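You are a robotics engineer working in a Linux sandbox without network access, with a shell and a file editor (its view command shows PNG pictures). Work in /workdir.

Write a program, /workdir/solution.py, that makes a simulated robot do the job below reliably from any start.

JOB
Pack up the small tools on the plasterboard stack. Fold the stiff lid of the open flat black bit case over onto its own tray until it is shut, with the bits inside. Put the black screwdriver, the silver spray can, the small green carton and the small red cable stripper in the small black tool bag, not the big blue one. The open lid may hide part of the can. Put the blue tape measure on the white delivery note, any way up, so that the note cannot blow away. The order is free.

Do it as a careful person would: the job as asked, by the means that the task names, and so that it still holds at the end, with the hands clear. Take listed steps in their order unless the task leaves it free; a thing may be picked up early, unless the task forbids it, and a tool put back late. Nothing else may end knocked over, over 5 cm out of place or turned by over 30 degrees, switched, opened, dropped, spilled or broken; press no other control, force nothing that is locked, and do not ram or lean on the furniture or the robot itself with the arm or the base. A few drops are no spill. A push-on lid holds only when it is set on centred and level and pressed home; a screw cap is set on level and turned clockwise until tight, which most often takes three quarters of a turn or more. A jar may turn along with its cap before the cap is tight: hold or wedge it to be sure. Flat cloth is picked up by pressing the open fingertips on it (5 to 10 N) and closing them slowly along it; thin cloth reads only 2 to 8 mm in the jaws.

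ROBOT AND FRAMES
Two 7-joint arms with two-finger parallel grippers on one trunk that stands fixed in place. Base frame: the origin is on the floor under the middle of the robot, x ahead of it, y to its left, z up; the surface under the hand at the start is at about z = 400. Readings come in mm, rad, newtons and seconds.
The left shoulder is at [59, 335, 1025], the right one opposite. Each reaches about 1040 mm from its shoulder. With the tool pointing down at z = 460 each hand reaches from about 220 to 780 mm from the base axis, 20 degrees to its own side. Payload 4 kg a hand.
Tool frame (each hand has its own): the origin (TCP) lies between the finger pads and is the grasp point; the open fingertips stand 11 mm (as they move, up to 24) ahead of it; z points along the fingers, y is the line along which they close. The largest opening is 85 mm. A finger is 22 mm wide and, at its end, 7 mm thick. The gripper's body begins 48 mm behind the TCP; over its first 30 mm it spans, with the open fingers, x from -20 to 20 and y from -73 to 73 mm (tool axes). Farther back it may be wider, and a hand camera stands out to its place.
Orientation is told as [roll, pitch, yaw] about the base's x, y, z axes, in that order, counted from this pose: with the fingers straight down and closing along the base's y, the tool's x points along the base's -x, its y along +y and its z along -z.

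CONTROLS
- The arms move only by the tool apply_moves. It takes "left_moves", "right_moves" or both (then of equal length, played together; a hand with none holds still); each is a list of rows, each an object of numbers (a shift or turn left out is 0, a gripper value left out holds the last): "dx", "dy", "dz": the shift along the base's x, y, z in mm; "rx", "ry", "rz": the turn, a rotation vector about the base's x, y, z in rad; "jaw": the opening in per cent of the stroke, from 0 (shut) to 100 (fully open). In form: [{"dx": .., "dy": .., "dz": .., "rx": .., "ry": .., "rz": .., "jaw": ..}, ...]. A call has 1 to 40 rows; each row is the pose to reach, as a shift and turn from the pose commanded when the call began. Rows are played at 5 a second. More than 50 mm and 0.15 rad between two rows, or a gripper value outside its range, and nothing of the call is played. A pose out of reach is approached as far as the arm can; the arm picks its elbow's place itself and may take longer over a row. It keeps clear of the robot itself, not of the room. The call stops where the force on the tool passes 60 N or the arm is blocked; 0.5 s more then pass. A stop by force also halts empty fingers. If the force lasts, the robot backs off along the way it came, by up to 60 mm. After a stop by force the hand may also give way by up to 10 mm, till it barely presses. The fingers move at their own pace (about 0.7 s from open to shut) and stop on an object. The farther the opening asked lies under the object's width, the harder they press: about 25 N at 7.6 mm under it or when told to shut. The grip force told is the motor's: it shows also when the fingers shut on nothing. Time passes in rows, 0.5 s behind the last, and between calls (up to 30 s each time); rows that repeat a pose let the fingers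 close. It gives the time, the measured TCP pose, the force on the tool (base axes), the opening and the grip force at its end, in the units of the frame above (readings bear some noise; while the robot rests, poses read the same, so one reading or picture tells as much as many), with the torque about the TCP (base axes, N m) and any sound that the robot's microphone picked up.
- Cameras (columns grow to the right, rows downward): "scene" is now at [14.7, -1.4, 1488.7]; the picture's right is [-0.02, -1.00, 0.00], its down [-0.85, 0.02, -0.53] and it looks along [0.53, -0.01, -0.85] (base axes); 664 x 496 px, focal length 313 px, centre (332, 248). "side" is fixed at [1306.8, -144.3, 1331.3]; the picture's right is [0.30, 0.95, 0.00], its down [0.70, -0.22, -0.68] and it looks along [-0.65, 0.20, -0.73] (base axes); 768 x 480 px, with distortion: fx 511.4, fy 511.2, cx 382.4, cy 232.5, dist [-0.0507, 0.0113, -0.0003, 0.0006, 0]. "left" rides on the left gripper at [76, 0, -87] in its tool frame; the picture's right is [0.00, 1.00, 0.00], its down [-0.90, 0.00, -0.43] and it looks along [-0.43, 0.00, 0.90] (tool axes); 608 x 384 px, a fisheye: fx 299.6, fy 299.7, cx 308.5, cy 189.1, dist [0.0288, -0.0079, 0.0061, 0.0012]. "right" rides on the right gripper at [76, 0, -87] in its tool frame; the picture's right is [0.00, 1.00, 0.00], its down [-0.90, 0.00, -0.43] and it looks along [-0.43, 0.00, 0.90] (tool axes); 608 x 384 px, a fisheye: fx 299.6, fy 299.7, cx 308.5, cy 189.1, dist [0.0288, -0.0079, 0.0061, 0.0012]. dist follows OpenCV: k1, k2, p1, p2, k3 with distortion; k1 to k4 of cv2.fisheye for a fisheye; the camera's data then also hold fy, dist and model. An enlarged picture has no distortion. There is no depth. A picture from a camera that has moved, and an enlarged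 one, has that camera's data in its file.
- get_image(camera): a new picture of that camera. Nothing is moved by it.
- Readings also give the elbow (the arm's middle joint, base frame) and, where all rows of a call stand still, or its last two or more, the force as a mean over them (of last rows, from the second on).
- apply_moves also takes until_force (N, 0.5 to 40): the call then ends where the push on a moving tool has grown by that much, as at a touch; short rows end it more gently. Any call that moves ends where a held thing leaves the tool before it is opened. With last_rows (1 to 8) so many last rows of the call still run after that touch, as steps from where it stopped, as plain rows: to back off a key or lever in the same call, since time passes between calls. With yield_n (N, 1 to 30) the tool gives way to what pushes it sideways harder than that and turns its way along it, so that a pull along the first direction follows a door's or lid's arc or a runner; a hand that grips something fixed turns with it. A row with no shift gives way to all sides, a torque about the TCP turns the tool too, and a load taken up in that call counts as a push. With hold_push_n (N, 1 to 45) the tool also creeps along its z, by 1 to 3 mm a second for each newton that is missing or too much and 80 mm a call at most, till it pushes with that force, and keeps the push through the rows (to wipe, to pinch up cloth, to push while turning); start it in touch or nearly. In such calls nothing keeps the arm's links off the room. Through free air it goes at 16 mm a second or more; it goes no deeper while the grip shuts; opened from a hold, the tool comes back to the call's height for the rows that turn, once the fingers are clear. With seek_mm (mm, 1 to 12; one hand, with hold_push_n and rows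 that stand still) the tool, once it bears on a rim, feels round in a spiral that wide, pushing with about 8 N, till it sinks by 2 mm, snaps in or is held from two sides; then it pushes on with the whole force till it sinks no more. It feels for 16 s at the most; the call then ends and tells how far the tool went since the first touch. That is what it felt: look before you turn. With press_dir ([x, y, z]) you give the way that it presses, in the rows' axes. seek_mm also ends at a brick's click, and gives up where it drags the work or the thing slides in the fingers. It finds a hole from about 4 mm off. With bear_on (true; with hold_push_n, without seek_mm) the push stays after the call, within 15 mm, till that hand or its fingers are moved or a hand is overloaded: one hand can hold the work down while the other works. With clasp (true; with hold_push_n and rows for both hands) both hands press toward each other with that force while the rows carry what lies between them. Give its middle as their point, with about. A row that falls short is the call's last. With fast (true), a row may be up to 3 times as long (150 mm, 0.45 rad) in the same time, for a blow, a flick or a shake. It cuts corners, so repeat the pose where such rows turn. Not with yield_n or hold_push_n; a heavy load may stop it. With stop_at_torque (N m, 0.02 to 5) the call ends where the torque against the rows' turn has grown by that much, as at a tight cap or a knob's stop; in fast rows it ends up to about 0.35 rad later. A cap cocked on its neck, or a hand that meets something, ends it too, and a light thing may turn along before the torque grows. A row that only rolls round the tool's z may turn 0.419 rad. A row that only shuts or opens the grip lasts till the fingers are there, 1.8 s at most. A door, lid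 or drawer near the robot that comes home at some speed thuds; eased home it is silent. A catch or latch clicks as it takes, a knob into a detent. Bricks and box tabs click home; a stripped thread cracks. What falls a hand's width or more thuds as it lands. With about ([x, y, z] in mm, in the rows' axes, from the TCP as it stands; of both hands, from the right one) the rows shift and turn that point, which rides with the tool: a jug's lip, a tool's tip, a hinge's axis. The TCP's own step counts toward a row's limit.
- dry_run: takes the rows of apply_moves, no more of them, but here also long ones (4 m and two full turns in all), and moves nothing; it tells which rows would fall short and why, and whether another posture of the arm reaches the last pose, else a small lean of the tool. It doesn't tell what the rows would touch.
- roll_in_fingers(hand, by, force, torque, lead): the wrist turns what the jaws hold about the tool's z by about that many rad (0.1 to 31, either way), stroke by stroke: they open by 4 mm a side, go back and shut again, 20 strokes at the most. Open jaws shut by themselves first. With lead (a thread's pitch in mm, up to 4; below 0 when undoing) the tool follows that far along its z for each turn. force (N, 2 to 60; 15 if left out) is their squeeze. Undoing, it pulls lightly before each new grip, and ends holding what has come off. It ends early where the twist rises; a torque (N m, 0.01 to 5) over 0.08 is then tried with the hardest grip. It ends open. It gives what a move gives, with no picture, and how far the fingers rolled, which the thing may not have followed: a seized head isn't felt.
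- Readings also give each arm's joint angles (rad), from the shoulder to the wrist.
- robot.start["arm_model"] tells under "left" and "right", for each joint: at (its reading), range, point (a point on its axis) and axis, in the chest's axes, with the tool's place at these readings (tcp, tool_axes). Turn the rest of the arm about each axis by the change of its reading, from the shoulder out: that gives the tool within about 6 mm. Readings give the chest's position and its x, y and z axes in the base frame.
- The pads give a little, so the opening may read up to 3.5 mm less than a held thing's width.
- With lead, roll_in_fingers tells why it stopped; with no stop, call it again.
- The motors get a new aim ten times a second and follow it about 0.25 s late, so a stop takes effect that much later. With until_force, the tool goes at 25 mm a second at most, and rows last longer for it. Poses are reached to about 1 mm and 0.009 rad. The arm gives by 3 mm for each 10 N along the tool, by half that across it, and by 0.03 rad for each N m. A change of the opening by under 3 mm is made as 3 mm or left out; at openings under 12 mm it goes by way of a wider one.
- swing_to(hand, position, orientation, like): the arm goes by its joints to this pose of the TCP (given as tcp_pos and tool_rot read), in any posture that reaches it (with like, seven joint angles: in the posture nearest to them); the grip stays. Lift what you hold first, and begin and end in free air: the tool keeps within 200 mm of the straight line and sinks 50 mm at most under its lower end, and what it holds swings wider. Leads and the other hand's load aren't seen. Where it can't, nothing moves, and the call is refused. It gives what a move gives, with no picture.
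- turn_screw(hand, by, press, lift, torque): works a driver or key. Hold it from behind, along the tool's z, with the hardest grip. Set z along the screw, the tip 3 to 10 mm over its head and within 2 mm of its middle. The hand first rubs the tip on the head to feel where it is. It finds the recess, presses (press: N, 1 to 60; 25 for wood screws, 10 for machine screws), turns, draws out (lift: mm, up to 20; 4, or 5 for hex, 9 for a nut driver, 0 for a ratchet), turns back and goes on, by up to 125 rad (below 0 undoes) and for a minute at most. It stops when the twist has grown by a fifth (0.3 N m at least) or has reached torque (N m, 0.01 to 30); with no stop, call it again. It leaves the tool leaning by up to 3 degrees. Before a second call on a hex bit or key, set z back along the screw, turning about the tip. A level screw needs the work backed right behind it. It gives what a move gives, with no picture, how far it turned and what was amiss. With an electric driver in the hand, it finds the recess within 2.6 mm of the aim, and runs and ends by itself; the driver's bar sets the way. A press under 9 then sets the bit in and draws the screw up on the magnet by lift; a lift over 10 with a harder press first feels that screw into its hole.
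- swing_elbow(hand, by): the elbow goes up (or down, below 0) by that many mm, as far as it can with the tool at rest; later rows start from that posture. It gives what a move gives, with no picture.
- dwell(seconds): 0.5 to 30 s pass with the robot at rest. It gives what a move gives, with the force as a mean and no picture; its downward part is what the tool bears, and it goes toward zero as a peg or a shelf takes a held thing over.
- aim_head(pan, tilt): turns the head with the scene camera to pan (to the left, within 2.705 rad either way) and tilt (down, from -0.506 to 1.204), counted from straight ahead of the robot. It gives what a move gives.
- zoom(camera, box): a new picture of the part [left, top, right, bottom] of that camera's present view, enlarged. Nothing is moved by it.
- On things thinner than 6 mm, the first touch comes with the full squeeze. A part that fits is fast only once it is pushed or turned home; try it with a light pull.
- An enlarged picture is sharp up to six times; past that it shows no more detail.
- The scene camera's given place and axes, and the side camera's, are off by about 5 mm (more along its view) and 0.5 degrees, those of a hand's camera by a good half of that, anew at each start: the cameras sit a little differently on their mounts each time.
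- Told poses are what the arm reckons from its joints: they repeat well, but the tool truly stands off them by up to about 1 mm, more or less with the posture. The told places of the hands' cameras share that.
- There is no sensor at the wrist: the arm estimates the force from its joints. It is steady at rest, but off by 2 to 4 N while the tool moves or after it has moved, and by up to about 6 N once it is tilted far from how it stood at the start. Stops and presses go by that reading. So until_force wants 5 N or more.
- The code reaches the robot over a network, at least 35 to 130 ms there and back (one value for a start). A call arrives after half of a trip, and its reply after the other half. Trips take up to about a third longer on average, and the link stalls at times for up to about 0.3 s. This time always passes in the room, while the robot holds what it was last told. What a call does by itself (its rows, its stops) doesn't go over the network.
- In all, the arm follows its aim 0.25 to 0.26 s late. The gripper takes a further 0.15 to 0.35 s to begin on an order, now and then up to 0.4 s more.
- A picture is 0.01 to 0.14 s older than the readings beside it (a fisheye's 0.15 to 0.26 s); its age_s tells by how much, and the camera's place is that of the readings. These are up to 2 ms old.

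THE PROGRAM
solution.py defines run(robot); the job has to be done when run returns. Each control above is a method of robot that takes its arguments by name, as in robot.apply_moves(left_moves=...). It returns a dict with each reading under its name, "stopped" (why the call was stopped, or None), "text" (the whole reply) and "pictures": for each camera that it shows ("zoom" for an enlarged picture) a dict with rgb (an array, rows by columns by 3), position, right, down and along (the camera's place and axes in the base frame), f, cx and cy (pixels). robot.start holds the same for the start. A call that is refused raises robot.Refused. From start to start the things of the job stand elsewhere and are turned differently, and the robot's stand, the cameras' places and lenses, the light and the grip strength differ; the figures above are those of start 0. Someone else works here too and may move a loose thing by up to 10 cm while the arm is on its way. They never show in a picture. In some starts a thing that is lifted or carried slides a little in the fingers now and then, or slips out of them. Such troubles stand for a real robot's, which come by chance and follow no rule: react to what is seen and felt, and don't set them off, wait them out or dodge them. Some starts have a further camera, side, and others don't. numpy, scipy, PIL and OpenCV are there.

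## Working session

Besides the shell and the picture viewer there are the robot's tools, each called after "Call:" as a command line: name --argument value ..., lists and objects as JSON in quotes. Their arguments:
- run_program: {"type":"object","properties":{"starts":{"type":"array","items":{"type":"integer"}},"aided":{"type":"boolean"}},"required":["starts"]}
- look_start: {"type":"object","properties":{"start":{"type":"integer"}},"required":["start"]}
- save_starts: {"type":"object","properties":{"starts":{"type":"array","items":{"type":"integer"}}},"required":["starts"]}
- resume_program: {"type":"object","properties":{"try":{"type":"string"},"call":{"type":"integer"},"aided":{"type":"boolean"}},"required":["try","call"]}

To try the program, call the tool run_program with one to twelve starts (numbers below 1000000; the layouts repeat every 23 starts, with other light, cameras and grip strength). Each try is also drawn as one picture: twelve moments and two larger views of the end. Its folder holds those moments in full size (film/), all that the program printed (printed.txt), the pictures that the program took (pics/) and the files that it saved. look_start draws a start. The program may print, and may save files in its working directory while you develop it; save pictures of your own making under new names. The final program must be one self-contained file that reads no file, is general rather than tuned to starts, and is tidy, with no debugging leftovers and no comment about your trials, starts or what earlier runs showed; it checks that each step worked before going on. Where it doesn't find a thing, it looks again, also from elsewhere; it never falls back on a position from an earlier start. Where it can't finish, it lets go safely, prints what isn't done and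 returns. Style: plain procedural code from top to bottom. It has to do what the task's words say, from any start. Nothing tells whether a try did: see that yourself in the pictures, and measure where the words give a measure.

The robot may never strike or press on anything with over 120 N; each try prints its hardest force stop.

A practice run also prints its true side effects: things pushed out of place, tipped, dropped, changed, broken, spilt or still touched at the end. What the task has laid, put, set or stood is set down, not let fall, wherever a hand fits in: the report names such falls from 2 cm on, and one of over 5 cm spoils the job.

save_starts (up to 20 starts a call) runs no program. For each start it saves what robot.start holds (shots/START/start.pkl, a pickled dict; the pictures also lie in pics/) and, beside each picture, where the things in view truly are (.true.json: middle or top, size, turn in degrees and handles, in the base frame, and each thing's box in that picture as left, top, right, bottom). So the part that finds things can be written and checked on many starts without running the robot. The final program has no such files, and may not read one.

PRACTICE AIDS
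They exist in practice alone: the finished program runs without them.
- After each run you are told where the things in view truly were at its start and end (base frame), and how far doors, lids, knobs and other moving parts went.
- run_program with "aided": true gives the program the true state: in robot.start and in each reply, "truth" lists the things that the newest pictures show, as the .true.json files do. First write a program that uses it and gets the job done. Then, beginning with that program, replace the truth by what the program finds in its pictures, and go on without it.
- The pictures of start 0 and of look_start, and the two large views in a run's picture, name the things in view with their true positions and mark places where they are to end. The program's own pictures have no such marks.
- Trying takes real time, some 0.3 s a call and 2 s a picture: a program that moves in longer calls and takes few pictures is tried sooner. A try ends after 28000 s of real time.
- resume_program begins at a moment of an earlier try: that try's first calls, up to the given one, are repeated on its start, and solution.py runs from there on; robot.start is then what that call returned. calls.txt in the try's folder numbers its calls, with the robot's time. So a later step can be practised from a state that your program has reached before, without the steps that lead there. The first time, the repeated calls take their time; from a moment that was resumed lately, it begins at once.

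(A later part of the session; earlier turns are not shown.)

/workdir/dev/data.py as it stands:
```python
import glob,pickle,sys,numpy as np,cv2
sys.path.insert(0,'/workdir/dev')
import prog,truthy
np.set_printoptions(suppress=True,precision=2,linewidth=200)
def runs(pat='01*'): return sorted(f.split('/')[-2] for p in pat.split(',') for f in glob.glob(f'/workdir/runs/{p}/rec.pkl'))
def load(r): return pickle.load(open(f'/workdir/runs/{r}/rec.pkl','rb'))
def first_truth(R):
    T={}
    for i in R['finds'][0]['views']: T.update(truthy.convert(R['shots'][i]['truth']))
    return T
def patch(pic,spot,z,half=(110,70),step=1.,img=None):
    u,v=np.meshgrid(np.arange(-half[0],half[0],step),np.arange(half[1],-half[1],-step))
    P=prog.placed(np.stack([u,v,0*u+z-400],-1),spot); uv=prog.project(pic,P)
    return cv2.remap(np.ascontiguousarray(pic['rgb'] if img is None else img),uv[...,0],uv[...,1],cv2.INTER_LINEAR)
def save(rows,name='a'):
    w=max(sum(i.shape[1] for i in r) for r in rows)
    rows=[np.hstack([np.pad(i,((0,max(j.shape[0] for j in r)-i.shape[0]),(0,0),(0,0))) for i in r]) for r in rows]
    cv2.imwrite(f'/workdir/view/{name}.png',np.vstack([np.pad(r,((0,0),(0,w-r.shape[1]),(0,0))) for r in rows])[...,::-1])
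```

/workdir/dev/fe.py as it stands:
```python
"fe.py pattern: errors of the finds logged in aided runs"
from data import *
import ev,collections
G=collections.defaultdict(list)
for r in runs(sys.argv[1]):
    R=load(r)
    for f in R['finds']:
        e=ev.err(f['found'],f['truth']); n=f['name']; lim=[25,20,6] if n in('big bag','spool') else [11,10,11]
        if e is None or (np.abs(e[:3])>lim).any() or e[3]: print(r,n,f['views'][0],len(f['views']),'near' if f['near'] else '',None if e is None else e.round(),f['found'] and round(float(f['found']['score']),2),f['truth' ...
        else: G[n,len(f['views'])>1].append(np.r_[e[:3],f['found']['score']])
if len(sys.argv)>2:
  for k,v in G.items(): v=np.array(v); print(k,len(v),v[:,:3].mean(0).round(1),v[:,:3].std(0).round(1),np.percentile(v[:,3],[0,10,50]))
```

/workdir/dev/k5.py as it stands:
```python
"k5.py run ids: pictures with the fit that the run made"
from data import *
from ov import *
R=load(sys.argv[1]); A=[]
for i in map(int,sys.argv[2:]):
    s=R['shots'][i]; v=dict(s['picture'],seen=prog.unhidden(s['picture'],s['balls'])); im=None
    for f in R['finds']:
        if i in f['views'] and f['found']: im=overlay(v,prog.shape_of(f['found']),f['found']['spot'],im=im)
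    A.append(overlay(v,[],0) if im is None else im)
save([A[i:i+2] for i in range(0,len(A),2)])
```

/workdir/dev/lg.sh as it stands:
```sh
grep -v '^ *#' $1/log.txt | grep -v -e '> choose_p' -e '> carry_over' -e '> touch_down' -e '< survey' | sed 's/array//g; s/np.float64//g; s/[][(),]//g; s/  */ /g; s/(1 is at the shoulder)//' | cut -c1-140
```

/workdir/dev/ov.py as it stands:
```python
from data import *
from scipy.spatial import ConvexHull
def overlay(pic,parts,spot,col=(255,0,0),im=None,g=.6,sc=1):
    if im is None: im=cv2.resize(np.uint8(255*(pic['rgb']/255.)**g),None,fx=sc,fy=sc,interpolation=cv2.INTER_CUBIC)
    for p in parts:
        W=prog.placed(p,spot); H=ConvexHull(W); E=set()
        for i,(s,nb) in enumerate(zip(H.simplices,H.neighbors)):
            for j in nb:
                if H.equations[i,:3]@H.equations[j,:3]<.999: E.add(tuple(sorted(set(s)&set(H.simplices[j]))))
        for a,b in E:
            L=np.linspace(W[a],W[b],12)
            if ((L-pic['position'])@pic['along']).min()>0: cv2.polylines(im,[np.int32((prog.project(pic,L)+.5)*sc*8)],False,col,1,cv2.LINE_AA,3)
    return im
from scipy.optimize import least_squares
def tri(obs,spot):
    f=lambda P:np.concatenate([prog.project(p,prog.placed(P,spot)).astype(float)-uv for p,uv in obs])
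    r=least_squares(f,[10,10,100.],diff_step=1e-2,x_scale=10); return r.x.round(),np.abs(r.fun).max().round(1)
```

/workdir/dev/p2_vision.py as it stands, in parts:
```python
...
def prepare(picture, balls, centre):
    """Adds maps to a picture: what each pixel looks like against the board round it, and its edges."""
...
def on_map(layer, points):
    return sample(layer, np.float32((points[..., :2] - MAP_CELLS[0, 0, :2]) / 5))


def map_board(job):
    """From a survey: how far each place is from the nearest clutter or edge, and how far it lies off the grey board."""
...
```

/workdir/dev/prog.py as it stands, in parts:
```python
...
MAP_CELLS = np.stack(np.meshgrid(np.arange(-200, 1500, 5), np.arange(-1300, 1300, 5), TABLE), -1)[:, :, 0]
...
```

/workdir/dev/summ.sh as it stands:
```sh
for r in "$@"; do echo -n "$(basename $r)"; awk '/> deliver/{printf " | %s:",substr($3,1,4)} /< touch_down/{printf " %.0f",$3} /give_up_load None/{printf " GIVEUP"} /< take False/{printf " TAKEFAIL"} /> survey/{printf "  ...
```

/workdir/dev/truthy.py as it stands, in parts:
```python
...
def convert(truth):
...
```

Call:
run_program --starts '[44,46,47,48,49,50,51,52,53,54,55,56]' --aided true

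```text
start 44: the program ran to its end; ended at 563 s after 276 calls; force stops 0; side effects: none; picture: runs/020_start44/film.png
truly, at the start (base frame, mm): bit case lid middle [679.0, -72.0, 468.0], turned to 100.0 degrees (shut 0.0, open 110.0); flat screwdriver middle [542.0, 213.0, 415.0], turned 142.0 degrees; small tool bag top [819.0, 463.0, 421.0], turned -39.0 degrees; silicone spray can middle [843.0, -88.0, 426.0], turned -81.0 degrees; cable stripper middle [772.0, 203.0, 413.0], turned -56.0 degrees; panel pins box middle [556.0, -133.0, 420.0], turned 101.0 degrees; tape measure middle [394.0, -115.0, 433.0], turned 102.0 degrees; delivery note middle [474.0, 64.0, 400.0], its own corners [[383.0, 57.0, 400.0], [450.0, -24.0, 400.0], [564.0, 70.0, 400.0], [498.0, 151.0, 400.0]], 100% lying open
truly, at the end (base frame, mm): bit case lid middle [642.0, -1.0, 419.0], turned to -0.0 degrees (shut 0.0, open 110.0); flat screwdriver middle [867.0, 477.0, 468.0], turned -28.0 degrees; silicone spray can middle [824.0, 446.0, 456.0], turned 59.0 degrees; cable stripper middle [887.0, 487.0, 436.0], turned -38.0 degrees; panel pins box middle [871.0, 484.0, 494.0], turned 167.0 degrees; tape measure middle [484.0, 88.0, 434.0], turned 99.0 degrees; delivery note middle [485.0, 88.0, 400.0], its own corners [[394.0, 82.0, 400.0], [460.0, 0.0, 400.0], [575.0, 93.0, 400.0], [509.0, 175.0, 400.0]], 100% lying open
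truly, parts that move: bit case lid turns from 0 (shut) to 110 (open) degrees: 100 at the start, -0 to 101.1 on the way, -0 at the end; socket set box left catch turns from 0 (shut) to 70 (open) degrees: 0 at the start, 0 to 0 on the way, 0 at the end

start 46: the program ran to its end; ended at 523 s after 266 calls; force stops 0; side effects: none; picture: runs/020_start46/film.png
truly, at the start (base frame, mm): bit case lid middle [644.0, -178.0, 468.0], turned to 100.0 degrees (shut 0.0, open 110.0); flat screwdriver middle [530.0, 106.0, 415.0], turned -45.0 degrees; small tool bag top [784.0, 357.0, 421.0], turned -39.0 degrees; silicone spray can middle [808.0, -195.0, 426.0], turned -81.0 degrees; cable stripper middle [682.0, 41.0, 413.0], turned 45.0 degrees; panel pins box middle [319.0, -131.0, 420.0], turned -98.0 degrees; tape measure middle [558.0, -310.0, 433.0], turned 58.0 degrees; delivery note middle [438.0, -42.0, 400.0], its own corners [[348.0, -49.0, 400.0], [415.0, -130.0, 400.0], [529.0, -36.0, 400.0], [462.0, 45.0, 400.0]], 100% lying open
truly, at the end (base frame, mm): bit case lid middle [602.0, -109.0, 419.0], turned to -0.0 degrees (shut 0.0, open 110.0); flat screwdriver middle [796.0, 340.0, 456.0], turned -62.0 degrees; small tool bag top [784.0, 357.0, 421.0], turned -39.0 degrees; silicone spray can middle [725.0, 340.0, 456.0], turned -123.0 degrees; cable stripper middle [801.0, 340.0, 434.0], turned -39.0 degrees; panel pins box middle [855.0, 372.0, 461.0], turned -39.0 degrees; tape measure middle [439.0, -38.0, 434.0], turned 69.0 degrees; delivery note middle [436.0, -43.0, 400.0], its own corners [[346.0, -50.0, 400.0], [412.0, -131.0, 400.0], [527.0, -37.0, 400.0], [460.0, 44.0, 400.0]], 100% lying open
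truly, parts that move: bit case lid turns from 0 (shut) to 110 (open) degrees: 100 at the start, -0 to 101.9 on the way, -0 at the end

start 47: the program ran to its end; ended at 498 s after 252 calls; force stops 0; side effects: none; picture: runs/020_start47/film.png
truly, at the start (base frame, mm): bit case lid middle [679.0, -143.0, 468.0], turned to 100.0 degrees (shut 0.0, open 110.0); flat screwdriver middle [508.0, 130.0, 415.0], turned 142.0 degrees; small tool bag top [819.0, 393.0, 421.0], turned -39.0 degrees; silicone spray can middle [843.0, -159.0, 426.0], turned -81.0 degrees; cable stripper middle [716.0, 205.0, 413.0], turned -25.0 degrees; panel pins box middle [311.0, -45.0, 420.0], turned -78.0 degrees; tape measure middle [700.0, -213.0, 433.0], turned -35.0 degrees; delivery note middle [474.0, -7.0, 400.0], its own corners [[383.0, -13.0, 400.0], [450.0, -94.0, 400.0], [564.0, 0.0, 400.0], [498.0, 81.0, 400.0]], 100% lying open; blue wire offcut middle [648.0, 361.0, 409.0]; coiled wire offcut middle [660.0, 294.0, 402.0]
truly, at the end (base frame, mm): bit case lid middle [639.0, -71.0, 419.0], turned to -0.0 degrees (shut 0.0, open 110.0); flat screwdriver middle [801.0, 384.0, 447.0], turned 162.0 degrees; silicone spray can middle [816.0, 475.0, 463.0], turned -126.0 degrees; cable stripper middle [858.0, 338.0, 436.0], turned -8.0 degrees; panel pins box middle [842.0, 391.0, 480.0], turned 165.0 degrees; tape measure middle [467.0, -1.0, 434.0], turned -21.0 degrees; delivery note middle [474.0, -7.0, 400.0], its own corners [[383.0, -13.0, 400.0], [450.0, -94.0, 400.0], [564.0, -1.0, 400.0], [498.0, 81.0, 400.0]], 100% lying open
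truly, parts that move: bit case lid turns from 0 (shut) to 110 (open) degrees: 100 at the start, -0 to 101.6 on the way, -0 at the end

start 48: the program ran to its end; ended at 517 s after 286 calls; force stops 0; side effects: none; picture: runs/020_start48/film.png
truly, at the start (base frame, mm): bit case lid middle [581.0, 229.0, 468.0], turned to 100.0 degrees (shut 0.0, open 110.0); flat screwdriver middle [300.0, 350.0, 415.0], turned 0.0 degrees; small tool bag top [302.0, 707.0, 421.0], turned 6.0 degrees; silicone spray can middle [709.0, 334.0, 426.0], turned -36.0 degrees; cable stripper middle [504.0, 537.0, 413.0], turned -100.0 degrees; panel pins box middle [352.0, -57.0, 420.0], turned -163.0 degrees; tape measure middle [536.0, 68.0, 433.0], turned -78.0 degrees; delivery note middle [340.0, 180.0, 400.0], its own corners [[281.0, 111.0, 400.0], [385.0, 101.0, 400.0], [399.0, 249.0, 400.0], [295.0, 259.0, 400.0]], 100% lying open; small tool bag middle [302.0, 707.0, 497.0], turned 6.0 degrees; water pump pliers middle [308.0, 657.0, 429.0], turned 6.0 degrees; sheath scrap middle [408.0, 400.0, 403.0], turned 20.0 degrees; club hammer middle [299.0, 736.0, 441.0], turned 6.0 degrees; driver bit middle [495.0, 202.0, 407.0], turned -12.0 degrees
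truly, at the end (base frame, mm): bit case lid middle [505.0, 247.0, 419.0], turned to -0.0 degrees (shut 0.0, open 110.0); flat screwdriver middle [309.0, 697.0, 440.0], turned 3.0 degrees; silicone spray can middle [248.0, 715.0, 473.0], turned 91.0 degrees; cable stripper middle [252.0, 656.0, 441.0], turned 5.0 degrees; panel pins box middle [360.0, 697.0, 468.0], turned -3.0 degrees; tape measure middle [348.0, 182.0, 434.0], turned -65.0 degrees; delivery note middle [340.0, 180.0, 400.0], its own corners [[280.0, 112.0, 400.0], [385.0, 101.0, 400.0], [399.0, 249.0, 400.0], [295.0, 259.0, 400.0]], 100% lying open
truly, parts that move: bit case lid turns from 0 (shut) to 110 (open) degrees: 100 at the start, -0 to 101.6 on the way, -0 at the end

start 49: the program ran to its end; ended at 456 s after 225 calls; force stops 0; side effects: none; picture: runs/020_start49/film.png
truly, at the start (base frame, mm): bit case lid middle [714.0, -178.0, 468.0], turned to 100.0 degrees (shut 0.0, open 110.0); flat screwdriver middle [601.0, 106.0, 415.0], turned -45.0 degrees; small tool bag top [854.0, 357.0, 421.0], turned -39.0 degrees; silicone spray can middle [879.0, -194.0, 426.0], turned -81.0 degrees; cable stripper middle [768.0, 139.0, 413.0], turned 13.0 degrees; panel pins box middle [349.0, -208.0, 420.0], turned 166.0 degrees; tape measure middle [651.0, -337.0, 433.0], turned -82.0 degrees; delivery note middle [509.0, -42.0, 400.0], its own corners [[419.0, -49.0, 400.0], [485.0, -130.0, 400.0], [600.0, -36.0, 400.0], [533.0, 45.0, 400.0]], 100% lying open
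truly, at the end (base frame, mm): bit case lid middle [680.0, -112.0, 419.0], turned to -0.0 degrees (shut 0.0, open 110.0); flat screwdriver middle [881.0, 364.0, 466.0], turned -30.0 degrees; small tool bag top [854.0, 357.0, 421.0], turned -39.0 degrees; silicone spray can middle [863.0, 431.0, 463.0], turned -125.0 degrees; cable stripper middle [846.0, 355.0, 441.0], turned -36.0 degrees; panel pins box middle [926.0, 330.0, 484.0], turned -29.0 degrees; tape measure middle [507.0, -44.0, 434.0], turned -81.0 degrees; delivery note middle [509.0, -42.0, 400.0], its own corners [[419.0, -49.0, 400.0], [485.0, -130.0, 400.0], [600.0, -36.0, 400.0], [533.0, 45.0, 400.0]], 100% lying open
truly, parts that move: bit case lid turns from 0 (shut) to 110 (open) degrees: 100 at the start, -0 to 101.8 on the way, -0 at the end

start 50: the program ran to its end; ended at 445 s after 225 calls; force stops 0; side effects: none; picture: runs/020_start50/film.png
truly, at the start (base frame, mm): bit case lid middle [644.0, -178.0, 468.0], turned to 100.0 degrees (shut 0.0, open 110.0); flat screwdriver middle [530.0, 106.0, 415.0], turned -45.0 degrees; small tool bag top [784.0, 357.0, 421.0], turned -39.0 degrees; silicone spray can middle [808.0, -195.0, 426.0], turned -81.0 degrees; cable stripper middle [724.0, 64.0, 413.0], turned -73.0 degrees; panel pins box middle [373.0, -206.0, 420.0], turned 120.0 degrees; tape measure middle [493.0, -256.0, 433.0], turned -127.0 degrees; delivery note middle [438.0, -42.0, 400.0], its own corners [[348.0, -49.0, 400.0], [415.0, -130.0, 400.0], [529.0, -36.0, 400.0], [462.0, 45.0, 400.0]], 100% lying open
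truly, at the end (base frame, mm): bit case lid middle [609.0, -112.0, 419.0], turned to -0.0 degrees (shut 0.0, open 110.0); flat screwdriver middle [816.0, 345.0, 461.0], turned -69.0 degrees; small tool bag top [784.0, 357.0, 421.0], turned -39.0 degrees; silicone spray can middle [739.0, 330.0, 457.0], turned 33.0 degrees; cable stripper middle [785.0, 351.0, 436.0], turned -42.0 degrees; panel pins box middle [854.0, 329.0, 479.0], turned 150.0 degrees; tape measure middle [439.0, -41.0, 434.0], turned -141.0 degrees; delivery note middle [438.0, -42.0, 400.0], its own corners [[348.0, -49.0, 400.0], [415.0, -130.0, 400.0], [529.0, -36.0, 400.0], [462.0, 45.0, 400.0]], 100% lying open
truly, parts that move: bit case lid turns from 0 (shut) to 110 (open) degrees: 100 at the start, -0 to 101.4 on the way, -0 at the end

start 51: the program ran to its end; ended at 556 s after 286 calls; force stops 0; side effects: none; picture: runs/020_start51/film.png
truly, at the start (base frame, mm): bit case lid middle [608.0, -213.0, 468.0], turned to 100.0 degrees (shut 0.0, open 110.0); flat screwdriver middle [397.0, 89.0, 415.0], turned -140.0 degrees; small tool bag top [748.0, 322.0, 421.0], turned -39.0 degrees; silicone spray can middle [773.0, -230.0, 426.0], turned -81.0 degrees; cable stripper middle [517.0, 121.0, 413.0], turned -119.0 degrees; panel pins box middle [332.0, -340.0, 420.0], turned -56.0 degrees; tape measure middle [587.0, -310.0, 433.0], turned -11.0 degrees; delivery note middle [403.0, -78.0, 400.0], its own corners [[313.0, -84.0, 400.0], [379.0, -165.0, 400.0], [494.0, -71.0, 400.0], [427.0, 10.0, 400.0]], 100% lying open; frame sealant cartridge middle [646.0, -592.0, 570.0], turned -5.0 degrees; decorators caulk cartridge middle [743.0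, -676.0, 570.0], turned 35.0 degrees; large tool bag middle [819.0, -533.0, 527.0], turned -131.0 degrees; rubber mallet middle [800.0, -463.0, 449.0], turned -131.0 degrees; grab adhesive cartridge middle [783.0, -711.0, 570.0], turned -45.0 degrees
truly, at the end (base frame, mm): bit case lid middle [561.0, -149.0, 419.0], turned to -0.0 degrees (shut 0.0, open 110.0); flat screwdriver middle [706.0, 283.0, 449.0], turned 151.0 degrees; silicone spray can middle [710.0, 374.0, 472.0], turned -126.0 degrees; cable stripper middle [703.0, 355.0, 439.0], turned 140.0 degrees; panel pins box middle [792.0, 287.0, 471.0], turned -34.0 degrees; tape measure middle [408.0, -80.0, 434.0], turned -81.0 degrees; delivery note middle [403.0, -77.0, 400.0], its own corners [[313.0, -84.0, 400.0], [379.0, -165.0, 400.0], [494.0, -71.0, 400.0], [427.0, 10.0, 400.0]], 100% lying open
truly, parts that move: bit case lid turns from 0 (shut) to 110 (open) degrees: 100 at the start, -0 to 102.1 on the way, -0 at the end

start 52: the program ran to its end; ended at 443 s after 230 calls; force stops 0; side effects: none; picture: runs/020_start52/film.png
truly, at the start (base frame, mm): bit case lid middle [631.0, 329.0, 468.0], turned to 100.0 degrees (shut 0.0, open 110.0); flat screwdriver middle [271.0, 304.0, 415.0], turned 104.0 degrees; small tool bag top [352.0, 807.0, 421.0], turned 6.0 degrees; silicone spray can middle [759.0, 434.0, 426.0], turned -36.0 degrees; cable stripper middle [606.0, 685.0, 413.0], turned 31.0 degrees; panel pins box middle [486.0, 81.0, 420.0], turned 70.0 degrees; tape measure middle [732.0, 49.0, 433.0], turned -44.0 degrees; delivery note middle [390.0, 280.0, 400.0], its own corners [[331.0, 211.0, 400.0], [435.0, 201.0, 400.0], [449.0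, 349.0, 400.0], [345.0, 359.0, 400.0]], 100% lying open
truly, at the end (base frame, mm): bit case lid middle [560.0, 346.0, 419.0], turned to -0.0 degrees (shut 0.0, open 110.0); flat screwdriver middle [360.0, 809.0, 453.0], turned 12.0 degrees; small tool bag top [352.0, 807.0, 421.0], turned 6.0 degrees; silicone spray can middle [323.0, 866.0, 462.0], turned 99.0 degrees; cable stripper middle [404.0, 802.0, 440.0], turned -173.0 degrees; panel pins box middle [444.0, 763.0, 460.0], turned -175.0 degrees; tape measure middle [396.0, 284.0, 434.0], turned -122.0 degrees; delivery note middle [392.0, 281.0, 400.0], its own corners [[334.0, 211.0, 400.0], [439.0, 204.0, 400.0], [449.0, 351.0, 400.0], [344.0, 358.0, 400.0]], 100% lying open
truly, parts that move: bit case lid turns from 0 (shut) to 110 (open) degrees: 100 at the start, -0 to 101.6 on the way, -0 at the end; socket set box left catch turns from 0 (shut) to 70 (open) degrees: 0 at the start, 0 to 0 on the way, 0 at the end

start 53: the program ran to its end; ended at 545 s after 277 calls; force stops 0; side effects: none; picture: runs/020_start53/film.png
truly, at the start (base frame, mm): bit case lid middle [679.0, -213.0, 468.0], turned to 100.0 degrees (shut 0.0, open 110.0); flat screwdriver middle [506.0, 57.0, 415.0], turned -47.0 degrees; silicone spray can middle [843.0, -230.0, 426.0], turned -81.0 degrees; cable stripper middle [701.0, 87.0, 413.0], turned 160.0 degrees; panel pins box middle [338.0, -263.0, 420.0], turned 43.0 degrees; tape measure middle [433.0, -269.0, 433.0], turned 28.0 degrees; delivery note middle [474.0, -78.0, 400.0], its own corners [[383.0, -84.0, 400.0], [450.0, -165.0, 400.0], [564.0, -71.0, 400.0], [498.0, 10.0, 400.0]], 100% lying open
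truly, at the end (base frame, mm): bit case lid middle [641.0, -147.0, 419.0], turned to -0.0 degrees (shut 0.0, open 110.0); flat screwdriver middle [821.0, 336.0, 464.0], turned 129.0 degrees; small tool bag top [819.0, 322.0, 421.0], turned -39.0 degrees; silicone spray can middle [864.0, 365.0, 461.0], turned -126.0 degrees; cable stripper middle [790.0, 331.0, 443.0], turned 153.0 degrees; panel pins box middle [911.0, 282.0, 494.0], turned 152.0 degrees; tape measure middle [478.0, -76.0, 434.0], turned 39.0 degrees; delivery note middle [474.0, -77.0, 400.0], its own corners [[383.0, -84.0, 400.0], [450.0, -165.0, 400.0], [564.0, -71.0, 400.0], [497.0, 10.0, 400.0]], 100% lying open
truly, parts that move: bit case lid turns from 0 (shut) to 110 (open) degrees: 100 at the start, -0 to 101.4 on the way, -0 at the end

start 54: the program ran to its end; ended at 608 s after 289 calls; force stops 0; side effects: none; picture: runs/020_start54/film.png
truly, at the start (base frame, mm): bit case lid middle [714.0, -178.0, 468.0], turned to 100.0 degrees (shut 0.0, open 110.0); flat screwdriver middle [558.0, 128.0, 415.0], turned 127.0 degrees; small tool bag top [854.0, 357.0, 421.0], turned -39.0 degrees; silicone spray can middle [879.0, -194.0, 426.0], turned -81.0 degrees; cable stripper middle [635.0, 163.0, 413.0], turned 136.0 degrees; panel pins box middle [343.0, -184.0, 420.0], turned -132.0 degrees; tape measure middle [411.0, -111.0, 433.0], turned 115.0 degrees; delivery note middle [509.0, -42.0, 400.0], its own corners [[419.0, -49.0, 400.0], [485.0, -130.0, 400.0], [600.0, -36.0, 400.0], [533.0, 45.0, 400.0]], 100% lying open
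truly, at the end (base frame, mm): bit case lid middle [676.0, -109.0, 419.0], turned to -0.0 degrees (shut 0.0, open 110.0); flat screwdriver middle [863.0, 347.0, 456.0], turned 167.0 degrees; small tool bag top [854.0, 357.0, 421.0], turned -39.0 degrees; silicone spray can middle [815.0, 366.0, 473.0], turned 126.0 degrees; cable stripper middle [819.0, 383.0, 434.0], turned 143.0 degrees; panel pins box middle [924.0, 374.0, 475.0], turned -39.0 degrees; tape measure middle [508.0, -39.0, 434.0], turned 129.0 degrees; delivery note middle [509.0, -42.0, 400.0], its own corners [[419.0, -49.0, 400.0], [485.0, -130.0, 400.0], [600.0, -36.0, 400.0], [533.0, 45.0, 400.0]], 100% lying open
truly, parts that move: bit case lid turns from 0 (shut) to 110 (open) degrees: 100 at the start, -0 to 101.8 on the way, -0 at the end

start 55: the program ran to its end; ended at 439 s after 207 calls; force stops 0; side effects: none; picture: runs/020_start55/film.png
truly, at the start (base frame, mm): bit case lid middle [714.0, -178.0, 468.0], turned to 100.0 degrees (shut 0.0, open 110.0); flat screwdriver middle [601.0, 106.0, 415.0], turned -45.0 degrees; small tool bag top [854.0, 357.0, 421.0], turned -39.0 degrees; silicone spray can middle [879.0, -194.0, 426.0], turned -81.0 degrees; cable stripper middle [773.0, 87.0, 413.0], turned 142.0 degrees; panel pins box middle [594.0, -239.0, 420.0], turned 124.0 degrees; tape measure middle [604.0, -420.0, 433.0], turned 157.0 degrees; delivery note middle [509.0, -42.0, 400.0], its own corners [[419.0, -49.0, 400.0], [485.0, -130.0, 400.0], [600.0, -36.0, 400.0], [533.0, 45.0, 400.0]], 100% lying open; frame sealant cartridge middle [752.0, -557.0, 570.0], turned -5.0 degrees; decorators caulk cartridge middle [849.0,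 -640.0, 570.0], turned 35.0 degrees
truly, at the end (base frame, mm): bit case lid middle [676.0, -114.0, 419.0], turned to -0.0 degrees (shut 0.0, open 110.0); flat screwdriver middle [881.0, 364.0, 465.0], turned -27.0 degrees; small tool bag top [854.0, 357.0, 421.0], turned -39.0 degrees; silicone spray can middle [856.0, 436.0, 462.0], turned -121.0 degrees; cable stripper middle [860.0, 347.0, 436.0], turned 147.0 degrees; panel pins box middle [917.0, 329.0, 483.0], turned 139.0 degrees; tape measure middle [511.0, -43.0, 434.0], turned 158.0 degrees; delivery note middle [509.0, -42.0, 400.0], its own corners [[419.0, -49.0, 400.0], [486.0, -130.0, 400.0], [600.0, -35.0, 400.0], [533.0, 46.0, 400.0]], 100% lying open
truly, parts that move: bit case lid turns from 0 (shut) to 110 (open) degrees: 100 at the start, -0 to 101.7 on the way, -0 at the end

start 56: the program ran to its end; ended at 546 s after 274 calls; force stops 0; side effects: none; picture: runs/020_start56/film.png
truly, at the start (base frame, mm): bit case lid middle [644.0, -178.0, 468.0], turned to 100.0 degrees (shut 0.0, open 110.0); flat screwdriver middle [496.0, 135.0, 415.0], turned -65.0 degrees; small tool bag top [784.0, 357.0, 421.0], turned -39.0 degrees; silicone spray can middle [808.0, -195.0, 426.0], turned -81.0 degrees; cable stripper middle [650.0, 161.0, 413.0], turned -138.0 degrees; panel pins box middle [349.0, -271.0, 420.0], turned 21.0 degrees; tape measure middle [479.0, -388.0, 433.0], turned -80.0 degrees; delivery note middle [438.0, -42.0, 400.0], its own corners [[348.0, -49.0, 400.0], [415.0, -130.0, 400.0], [529.0, -36.0, 400.0], [462.0, 45.0, 400.0]], 100% lying open; frame sealant cartridge middle [681.0, -557.0, 570.0], turned -5.0 degrees
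truly, at the end (base frame, mm): bit case lid middle [603.0, -110.0, 419.0], turned to -0.0 degrees (shut 0.0, open 110.0); flat screwdriver middle [816.0, 343.0, 463.0], turned -65.0 degrees; small tool bag top [784.0, 357.0, 421.0], turned -39.0 degrees; silicone spray can middle [832.0, 399.0, 487.0], turned -116.0 degrees; cable stripper middle [788.0, 344.0, 436.0], turned 144.0 degrees; panel pins box middle [821.0, 270.0, 466.0], turned 170.0 degrees; tape measure middle [443.0, -41.0, 434.0], turned -51.0 degrees; delivery note middle [438.0, -42.0, 400.0], its own corners [[348.0, -49.0, 400.0], [415.0, -130.0, 400.0], [529.0, -36.0, 400.0], [462.0, 45.0, 400.0]], 100% lying open
truly, parts that move: bit case lid turns from 0 (shut) to 110 (open) degrees: 100 at the start, -0 to 101.4 on the way, -0 at the end
```

```bash
cd /workdir; python3 dev/fe.py '020*' | grep -v ' can ' ; bash dev/summ.sh runs/020*; cat runs/020*/printed.txt; grep -c Traceback runs/020*/log.txt | grep -v ':0'; sed -n '/> deliver tape/,/< deliver/p' runs/020_start44/log.txt | sed 's/array//g; s/np.float64//g; s/J \[[^]]*\]//; s/[][(),]//g; s/  */ /g' | cut -c1-170 | head -50
```

```text
020_start47 tape 0 6  None None [ 700. -213.   -1.]
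020_start47 case 41 6 near [ 4. -3.  1. -1.] 0.29 [640. -72.   2.]
020_start48 carton 29 1 near [ -2. -13. -90.   0.] 0.39 [352. -57.  -3.]
020_start48 carton 30 1 near [-13. -28. -90.   0.] 0.23 [352. -57.  -3.]
020_start48 carton 31 1 near [-13. -28. -90.   0.] 0.23 [352. -57.  -3.]
020_start48 carton 32 1 near [-11. -35. -88.   0.] 0.19 [352. -57.  -3.]
020_start48 carton 34 1 near [ -3. -14.  89.   0.] 0.38 [352. -57.  -3.]
020_start48 carton 36 1 near [ -2. -13. -88.   0.] 0.37 [352. -57.  -3.]
020_start48 carton 37 1 near [-13. -28. -90.   0.] 0.24 [352. -57.  -3.]
020_start48 carton 38 1 near [ -5. -31.   2.   0.] 0.22 [352. -57.  -3.]
020_start48 carton 40 1 near [-13.  -4.  -3.   2.] 0.32 [352. -57.  -3.]
020_start48 carton 41 1 near [ -8. -15. -36.   1.] 0.25 [352. -57.  -3.]
020_start48 carton 42 1 near [ -3. -14. -90.   0.] 0.39 [352. -57.  -3.]
020_start48 carton 43 6  [ -8. -11.   2.   0.] 0.32 [352. -57.  -3.]
020_start48 carton 49 1 near None None [352. -57.  -3.]
020_start48 carton 50 6  [-10. -11.   0.   0.] 0.32 [352. -57.  -3.]
020_start48 case 58 6 near [  7. -10.  -1.   0.] 0.33 [507. 246.   3.]
020_start52 screwdriver 0 6  [  5. -11.  -1.   0.] 0.26 [271. 304.   2.]
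020_start52 bag 20 6 near [11.  9. -3.  0.] 0.37 [352. 807.   0.]
020_start52 bag 33 6 near [10. 11. -1.  0.] 0.38 [352. 807.   0.]
020_start54 carton 0 6  [-12.   1.  -2.   2.] 0.38 [ 343. -184.   -2.]
020_start44 S case:True | tape: 27 1 | stri: 31 28 32 | scre: 28 S | can: 0 GIVEUP S 57 57 | cart: 57 60 54 S case:True | tape:
020_start46 S case:True | tape: 1 | stri: 39 30 29 22 | scre: 28 25 29 S | can: -0 54 46 54 53 48 | cart: 41 42 39 S case:True | tape:
020_start47 S case:True | tape: S 0 | stri: 34 42 41 29 | scre: 55 29 S | can: -0 27 | cart: 62 64 63 S case:True | tape:
020_start48 S case:True | tape: 0 | stri: 16 | scre: 28 28 26 36 25 S | can: 27 | cart: TAKEFAIL TAKEFAIL S TAKEFAIL S 39 S case:True | tape:
020_start49 S case:True | tape: -0 | stri: 30 23 | scre: 29 S | can: -0 54 | cart: 1 41 S case:True | tape:
020_start50 S case:True | tape: 1 | stri: 40 29 26 27 | scre: 31 29 30 S | can: -0 53 39 | cart: 39 S case:True | tape:
020_start51 S case:True | tape: 1 | stri: TAKEFAIL 29 15 | scre: 31 28 15 S | can: 0 27 | cart: 45 45 49 80 47 S case:True | tape:
020_start52 S case:True | tape: 20 | stri: 46 16 | scre: 28 23 28 31 22 S | can: 36 | cart: TAKEFAIL 46 45 46 0 45 S case:True | tape:
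020_start53 S case:True | tape: GIVEUP S 5 | stri: 30 34 28 16 | scre: TAKEFAIL 31 34 29 S | can: -0 47 53 51 | cart: 61 65 64 S case:True | tape:
020_start54 S case:True | tape: 1 | stri: 29 | scre: 36 S | can: GIVEUP S 2 52 51 | cart: 98 4 GIVEUP S 62 S case:True | tape:
020_start55 S case:True | tape: 0 | stri: 30 24 31 24 | scre: 27 S | can: 1 52 | cart: 39 S case:True | tape:
020_start56 S case:True | tape: 7 | stri: 40 30 29 28 | scre: 31 26 28 S | can: 1 59 57 | cart: -0 41 44 50 79 41 S case:True | tape:
 > deliver tape
 > take tape
 > choose_plan
 < choose_plan 'right' 0.2 2.52 -0. 53.39 3.14 0.26 0.0 None cpu 0.1
 #44 101s apply right n=10 398.0 -110.0 560.0 w 85.3 0.0 F 1.7 0.9 0.4 
 find tape 12 393.66 -120.71 1.78 0 0.57 true 394. -115. 1.78 0 0.2s
 > choose_plan
 < choose_plan 'right' 0.1 2.52 -0. 53.39 3.14 0.26 0.0 None cpu 0.1
 #48 103s apply right n=1 398.0 -111.0 559.0 w 59.2 0.1 F 1.5 0.0 0.7 
 #49 104s apply right n=4 393.0 -118.0 496.0 w 59.2 0.0 F 1.0 1.1 1.3 
 find tape 13 395. -118.51 1.78 0 0.51 true 394. -115. 1.78 0 0.2s
 #51 107s apply right n=10 393.0 -118.0 454.0 w 59.2 0.1 F 0.1 0.6 -0.1 
 #52 109s apply right n=1 393.0 -119.0 454.0 w 31.9 27.2 F 0.9 0.8 1.1 
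 #53 110s apply right n=5 394.0 -118.0 480.0 w 31.9 28.2 F -0.6 1.9 -2.6 
 < take True cpu 0.8
 > put_on_table
 > carry_over
 #55 113s apply right n=8 480.0 66.0 480.0 w 31.9 27.8 F -2.3 1.3 3.0 
 < carry_over 479.76 66.1 453.39 -1.39 0.26 0. cpu 0.0
 #56 114s apply right n=2 480.0 66.0 480.0 w 31.9 28.4 F -0.9 3.7 3.1 
 > touch_down
 #57 115s apply right n=3 480.0 66.0 480.0 w 31.9 27.9 F -0.8 3.0 3.7 
 #58 116s apply right n=15 479.0 66.0 480.0 w 31.9 27.7 F -0.4 1.0 1.9 stopped in row 3 right hand: the force on the tool changed by as much as was asked; the commanded p
 < touch_down 26.508930530394935 cpu 0.0
 #59 117s apply right n=1 479.0 66.0 480.0 w 45.5 0.2 F 0.8 0.7 2.1 
 #60 119s apply right n=6 479.0 65.0 580.0 w 45.5 0.0 F 1.2 1.0 0.2 
 #61 120s apply right n=1 479.0 65.0 580.0 w 85.3 0.0 F 1.5 1.1 0.3 
 find tape 14 482.31 51.81 -4.54 0 0.53 true 481. 57. 1.75 0 0.2s
 < put_on_table True cpu 0.4
 find note 15 484.4 83.15 0.68 0 0.8 true 485. 88. 0.68 0 0.2s
 > take tape
 > choose_plan
 < choose_plan 'right' 0.1 1.35 -0. 53.63 3.14 0.14 0.0 None cpu 0.1
 find tape 16 481.61 52.36 1.76 0 0.53 true 481. 57. 1.75 0 0.2s
 > choose_plan
 < choose_plan 'right' 0.1 1.35 -0. 53.63 3.14 0.14 0.0 None cpu 0.1
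 #69 123s apply right n=1 479.0 65.0 580.0 w 59.2 0.1 F 1.5 1.1 0.4 
 #70 125s apply right n=5 481.0 54.0 495.0 w 59.2 0.1 F 0.7 0.7 -0.3 
 find tape 17 480.87 53.89 1.75 0 0.47 true 481. 57. 1.75 0 0.2s
 #72 128s apply right n=10 482.0 54.0 454.0 w 59.2 0.0 F 0.6 2.1 0.0 
 #73 129s apply right n=1 481.0 54.0 454.0 w 31.9 27.4 F 0.3 1.4 -0.2 
 #74 131s apply right n=5 482.0 53.0 480.0 w 31.9 27.9 F -0.1 2.5 -2.8 
 < take True cpu 0.8
 > put_on_table
 > carry_over
 #76 133s apply right n=4 484.0 84.0 479.0 w 31.9 28.0 F 0.3 -0.1 -3.0 
 < carry_over 484.18 84.48 453.63 -1.41 0.14 0. cpu 0.0
 #77 134s apply right n=2 484.0 85.0 479.0 w 31.9 27.0 F 0.4 -0.2 -3.1 
 > touch_down
 #78 135s apply right n=3 484.0 85.0 479.0 w 31.9 28.3 F 0.4 -0.2 -3.1 
```

```bash
cd /workdir/dev; python3 k5.py 020_start48 29 30 32 38 40 49; sed -n '/> deliver carton/,/< deliver/p' ../runs/020_start48/log.txt | sed 's/array//g; s/np.float64//g; s/J \[[^]]*\]//; s/[][(),]//g; s/  */ /g' | grep -v '> choose' | cut -c1-130 | head -50
```

```text
 > deliver carton
 > take carton
 < choose_plan 'left' 3.3 1.24 0. 36.05 0. -0.17 0.0 None cpu 1.3
 #161 318s apply left n=27 360.0 -45.0 541.0 w 84.8 0.0 F -0.8 0.5 1.2 
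 find carton 29 349.79 -43.93 5.02 0 0.39 true 352. -57. -2.84 0 0.2s
 < choose_plan 'left' 3.0 1.24 0. 36.05 0. -0.17 0.0 None cpu 1.2
 #165 323s apply left n=16 350.0 -45.0 536.0 w 84.8 0.1 F -0.2 0.8 1.7 
 find carton 30 356.51 -26.51 1.88 0 0.23 true 352. -57. -2.84 0 0.2s
 < choose_plan 'left' 2.8 -1.24 0. 36.05 3.14 -0.17 0.0 None cpu 1.4
 find carton 31 356.51 -26.51 1.88 0 0.23 true 352. -57. -2.84 0 0.3s
 < choose_plan 'left' 2.8 -1.24 0. 36.05 3.14 -0.17 0.0 None cpu 1.3
 #172 328s apply left n=1 350.0 -45.0 536.0 w 78.0 0.1 F -0.3 0.9 1.6 
 #173 329s apply left n=4 357.0 -28.0 470.0 w 78.0 0.1 F -1.4 -1.0 2.4 
 find carton 32 352.62 -20.73 1.89 0 0.19 true 352. -57. -2.84 0 0.2s
 #175 331s apply left n=8 358.0 -28.0 455.0 w 78.0 0.5 F 0.5 1.3 4.1 stopped in row 5 left hand: the force on the tool changed by 
 #176 332s apply left n=1 358.0 -28.0 455.0 w 78.0 0.3 F 0.4 0.9 3.8 
 #177 333s apply left n=3 356.0 -27.0 536.0 w 78.0 0.0 F 0.2 -0.4 -0.2 
 < take False cpu 6.7
 > take carton
 < choose_plan 'left' 2.9 -2.45 0. 35.73 3.14 -0.35 0.0 None cpu 1.3
 #180 335s apply left n=1 356.0 -27.0 536.0 w 84.8 0.0 F 0.3 -0.2 0.5 
 find carton 33 353.25 -48.98 0.3 0 0.39 true 352. -57. -2.84 0 0.2s
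 < choose_plan 'left' 3.0 1.24 0. 36.05 0. -0.17 0.0 None cpu 1.4
 #184 341s apply left n=16 355.0 -49.0 536.0 w 84.8 0.1 F -0.4 0.3 0.8 
 find carton 34 350.92 -43.04 5. 0 0.38 true 352. -57. -2.84 0 0.1s
 < choose_plan 'left' 3.0 1.24 0. 36.05 0. -0.17 0.0 None cpu 1.4
 #188 346s apply left n=16 351.0 -44.0 536.0 w 84.8 0.1 F 0.1 -0.2 1.8 
 find carton 35 353.37 -48.65 0.3 0 0.42 true 352. -57. -2.84 0 0.2s
 < choose_plan 'left' 3.0 1.24 0. 36.05 0. -0.17 0.0 None cpu 1.4
 #192 352s apply left n=16 355.0 -48.0 536.0 w 84.8 0.0 F -0.7 0.4 0.1 
 find carton 36 350.25 -43.79 1.9 0 0.37 true 352. -57. -2.84 0 0.2s
 < choose_plan 'left' 3.0 -1.24 0. 36.05 3.14 -0.17 0.0 None cpu 1.4
 #196 358s apply left n=15 350.0 -46.0 536.0 w 84.8 0.1 F 0.1 -0.2 1.4 
 find carton 37 356.42 -26.09 1.88 0 0.24 true 352. -57. -2.84 0 0.3s
 < choose_plan 'left' 2.9 -2.45 0. 35.73 3.14 -0.35 0.0 None cpu 1.4
 #200 361s apply left n=1 350.0 -46.0 536.0 w 78.0 0.0 F 0.2 -0.2 1.5 
 #201 362s apply left n=5 358.0 -28.0 470.0 w 78.0 0.1 F -0.7 0.4 1.7 
 find carton 38 348. -26.03 3.47 0 0.22 true 352. -57. -2.84 0 0.3s
 #203 364s apply left n=3 357.0 -29.0 537.0 w 78.0 0.1 F -0.9 0.4 1.9 
 #204 365s apply left n=1 357.0 -29.0 537.0 w 84.8 0.2 F -1.0 0.2 1.6 
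 find carton 39 352.48 -48.27 0.29 0 0.39 true 352. -57. -2.84 0 0.2s
 < choose_plan 'left' 3.0 2.45 0. 35.73 0. -0.35 0.0 None cpu 1.3
 #208 370s apply left n=15 355.0 -47.0 536.0 w 84.8 0.1 F -0.5 -0.3 1.6 
 find carton 40 363.77 -49.48 0.24 2 0.32 true 352. -57. -2.84 0 0.1s
 < choose_plan 'left' 1.8 0. 0. 67.7 0. 0. 0.0 None cpu 1.6
 #212 373s apply left n=1 355.0 -47.0 536.0 w 68.0 0.1 F -0.8 0.0 1.4 
 #213 375s apply left n=6 364.0 -50.0 500.0 w 68.0 0.0 F -0.4 0.2 1.0 
 find carton 41 355.59 -40.61 5.96 1 0.25 true 352. -57. -2.84 0 0.2s
 #215 376s apply left n=3 364.0 -49.0 568.0 w 68.0 0.0 F -1.7 0.0 0.3 
 #216 378s apply left n=1 364.0 -49.0 568.0 w 84.8 0.1 F -1.7 -0.8 1.0 
```

View /workdir/view/a.png

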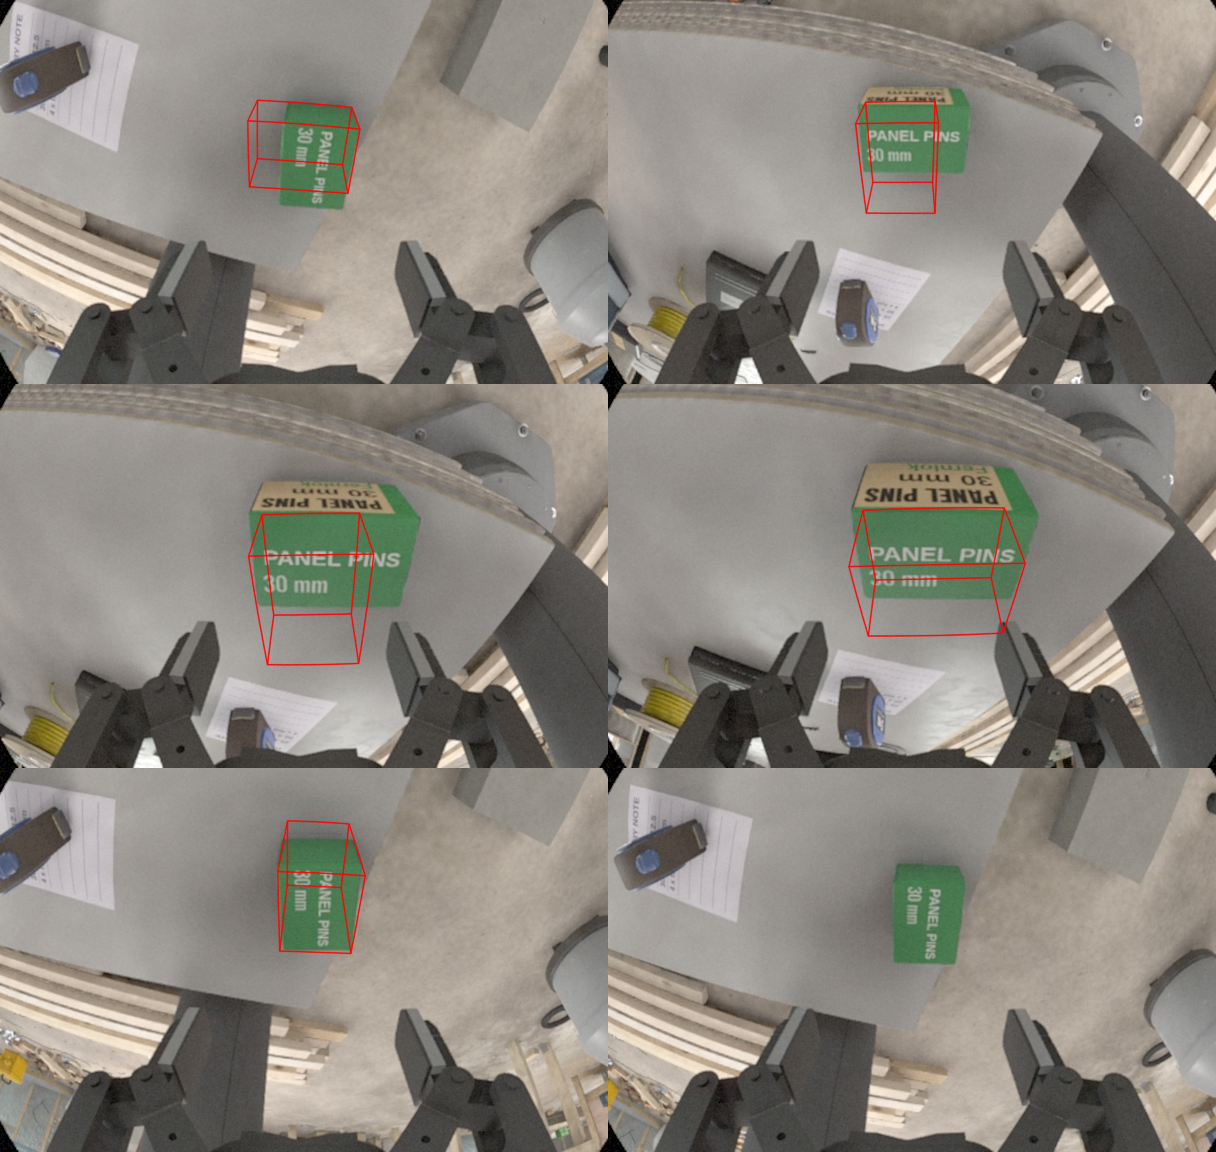

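```bash
cd /workdir/dev; cat > k9.py <<'E'
"off-board value at the true places, all surveys"
from data import *
import multiprocessing as mp,os
cv2.setNumThreads(1)
exec(os.environ.get('X',''),vars(prog))
def one(r):
    R=load(r); out=[]; seen=set()
    for f in R['finds']:
        ids=tuple(i for i in f['views'] if R['shots'][i]['picture'].get('model')=='fisheye')
        if len(ids)<4 or ids in seen: continue
        seen.add(ids)
        job=dict(views=[prog.prepare(R['shots'][i]['picture'],R['shots'][i]['balls'],R['shots'][i]['centre']) for i in ids]); prog.map_board(job)
        T={}
        for i in ids: T.update(truthy.convert(R['shots'][i]['truth']))
        for n,t in T.items(): out.append((float(prog.on_map(job['off board'],t['spot'])),r,ids[0],n,int((job['off board']==0).sum()*25/1e4)))
        if r in sys.argv[2:]:
            im=np.dstack([job['room']>0,job['off board']==0,job['off board']==0]).astype(np.uint8)*np.uint8([255,90,90])
            for t in T.values(): cv2.circle(im,tuple(int(x) for x in (t['spot'][:2]-prog.MAP_CELLS[0,0,:2])/5),3,(0,255,0),-1)
            cv2.imwrite(f'/tmp/m_{r}_{ids[0]:02}.png',im)
    return out
if __name__=='__main__':
    with mp.Pool(2) as p: O=sum(p.map(one,runs(sys.argv[1]),1),[])
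    for o in sorted(O)[::-1][:14]: print(o)
    print(len(O),np.percentile([o[4] for o in O],[0,5,50,95,100]))
    F=sorted(glob.glob('/tmp/m_*.png'))
    if F: save([[cv2.imread(f)[...,::-1] for f in F]])
E
rm -f /tmp/m_*; time python3 k9.py '014*,015*,019*,020*' 020_start48
```

```text
(42.393653869628906, '020_start48', 43, 'carton', 101)
(39.010948181152344, '020_start48', 20, 'carton', 102)
(37.027706146240234, '020_start54', 0, 'carton', 146)
(25.770198822021484, '020_start56', 20, 'carton', 101)
(24.48830223083496, '020_start52', 33, 'can', 69)
(11.122093200683594, '020_start56', 0, 'carton', 98)
(0.0, '020_start56', 40, 'tape', 101)
(0.0, '020_start56', 40, 'stripper', 101)
(0.0, '020_start56', 40, 'screwdriver', 101)
(0.0, '020_start56', 40, 'note', 101)
(0.0, '020_start56', 40, 'case', 101)
(0.0, '020_start56', 40, 'carton', 101)
(0.0, '020_start56', 40, 'can', 101)
(0.0, '020_start56', 40, 'bag', 101)
784 [ 69.   80.   91.  143.1 151. ]
real	0m34.207s
user	1m1.672s
sys	0m3.522s
```

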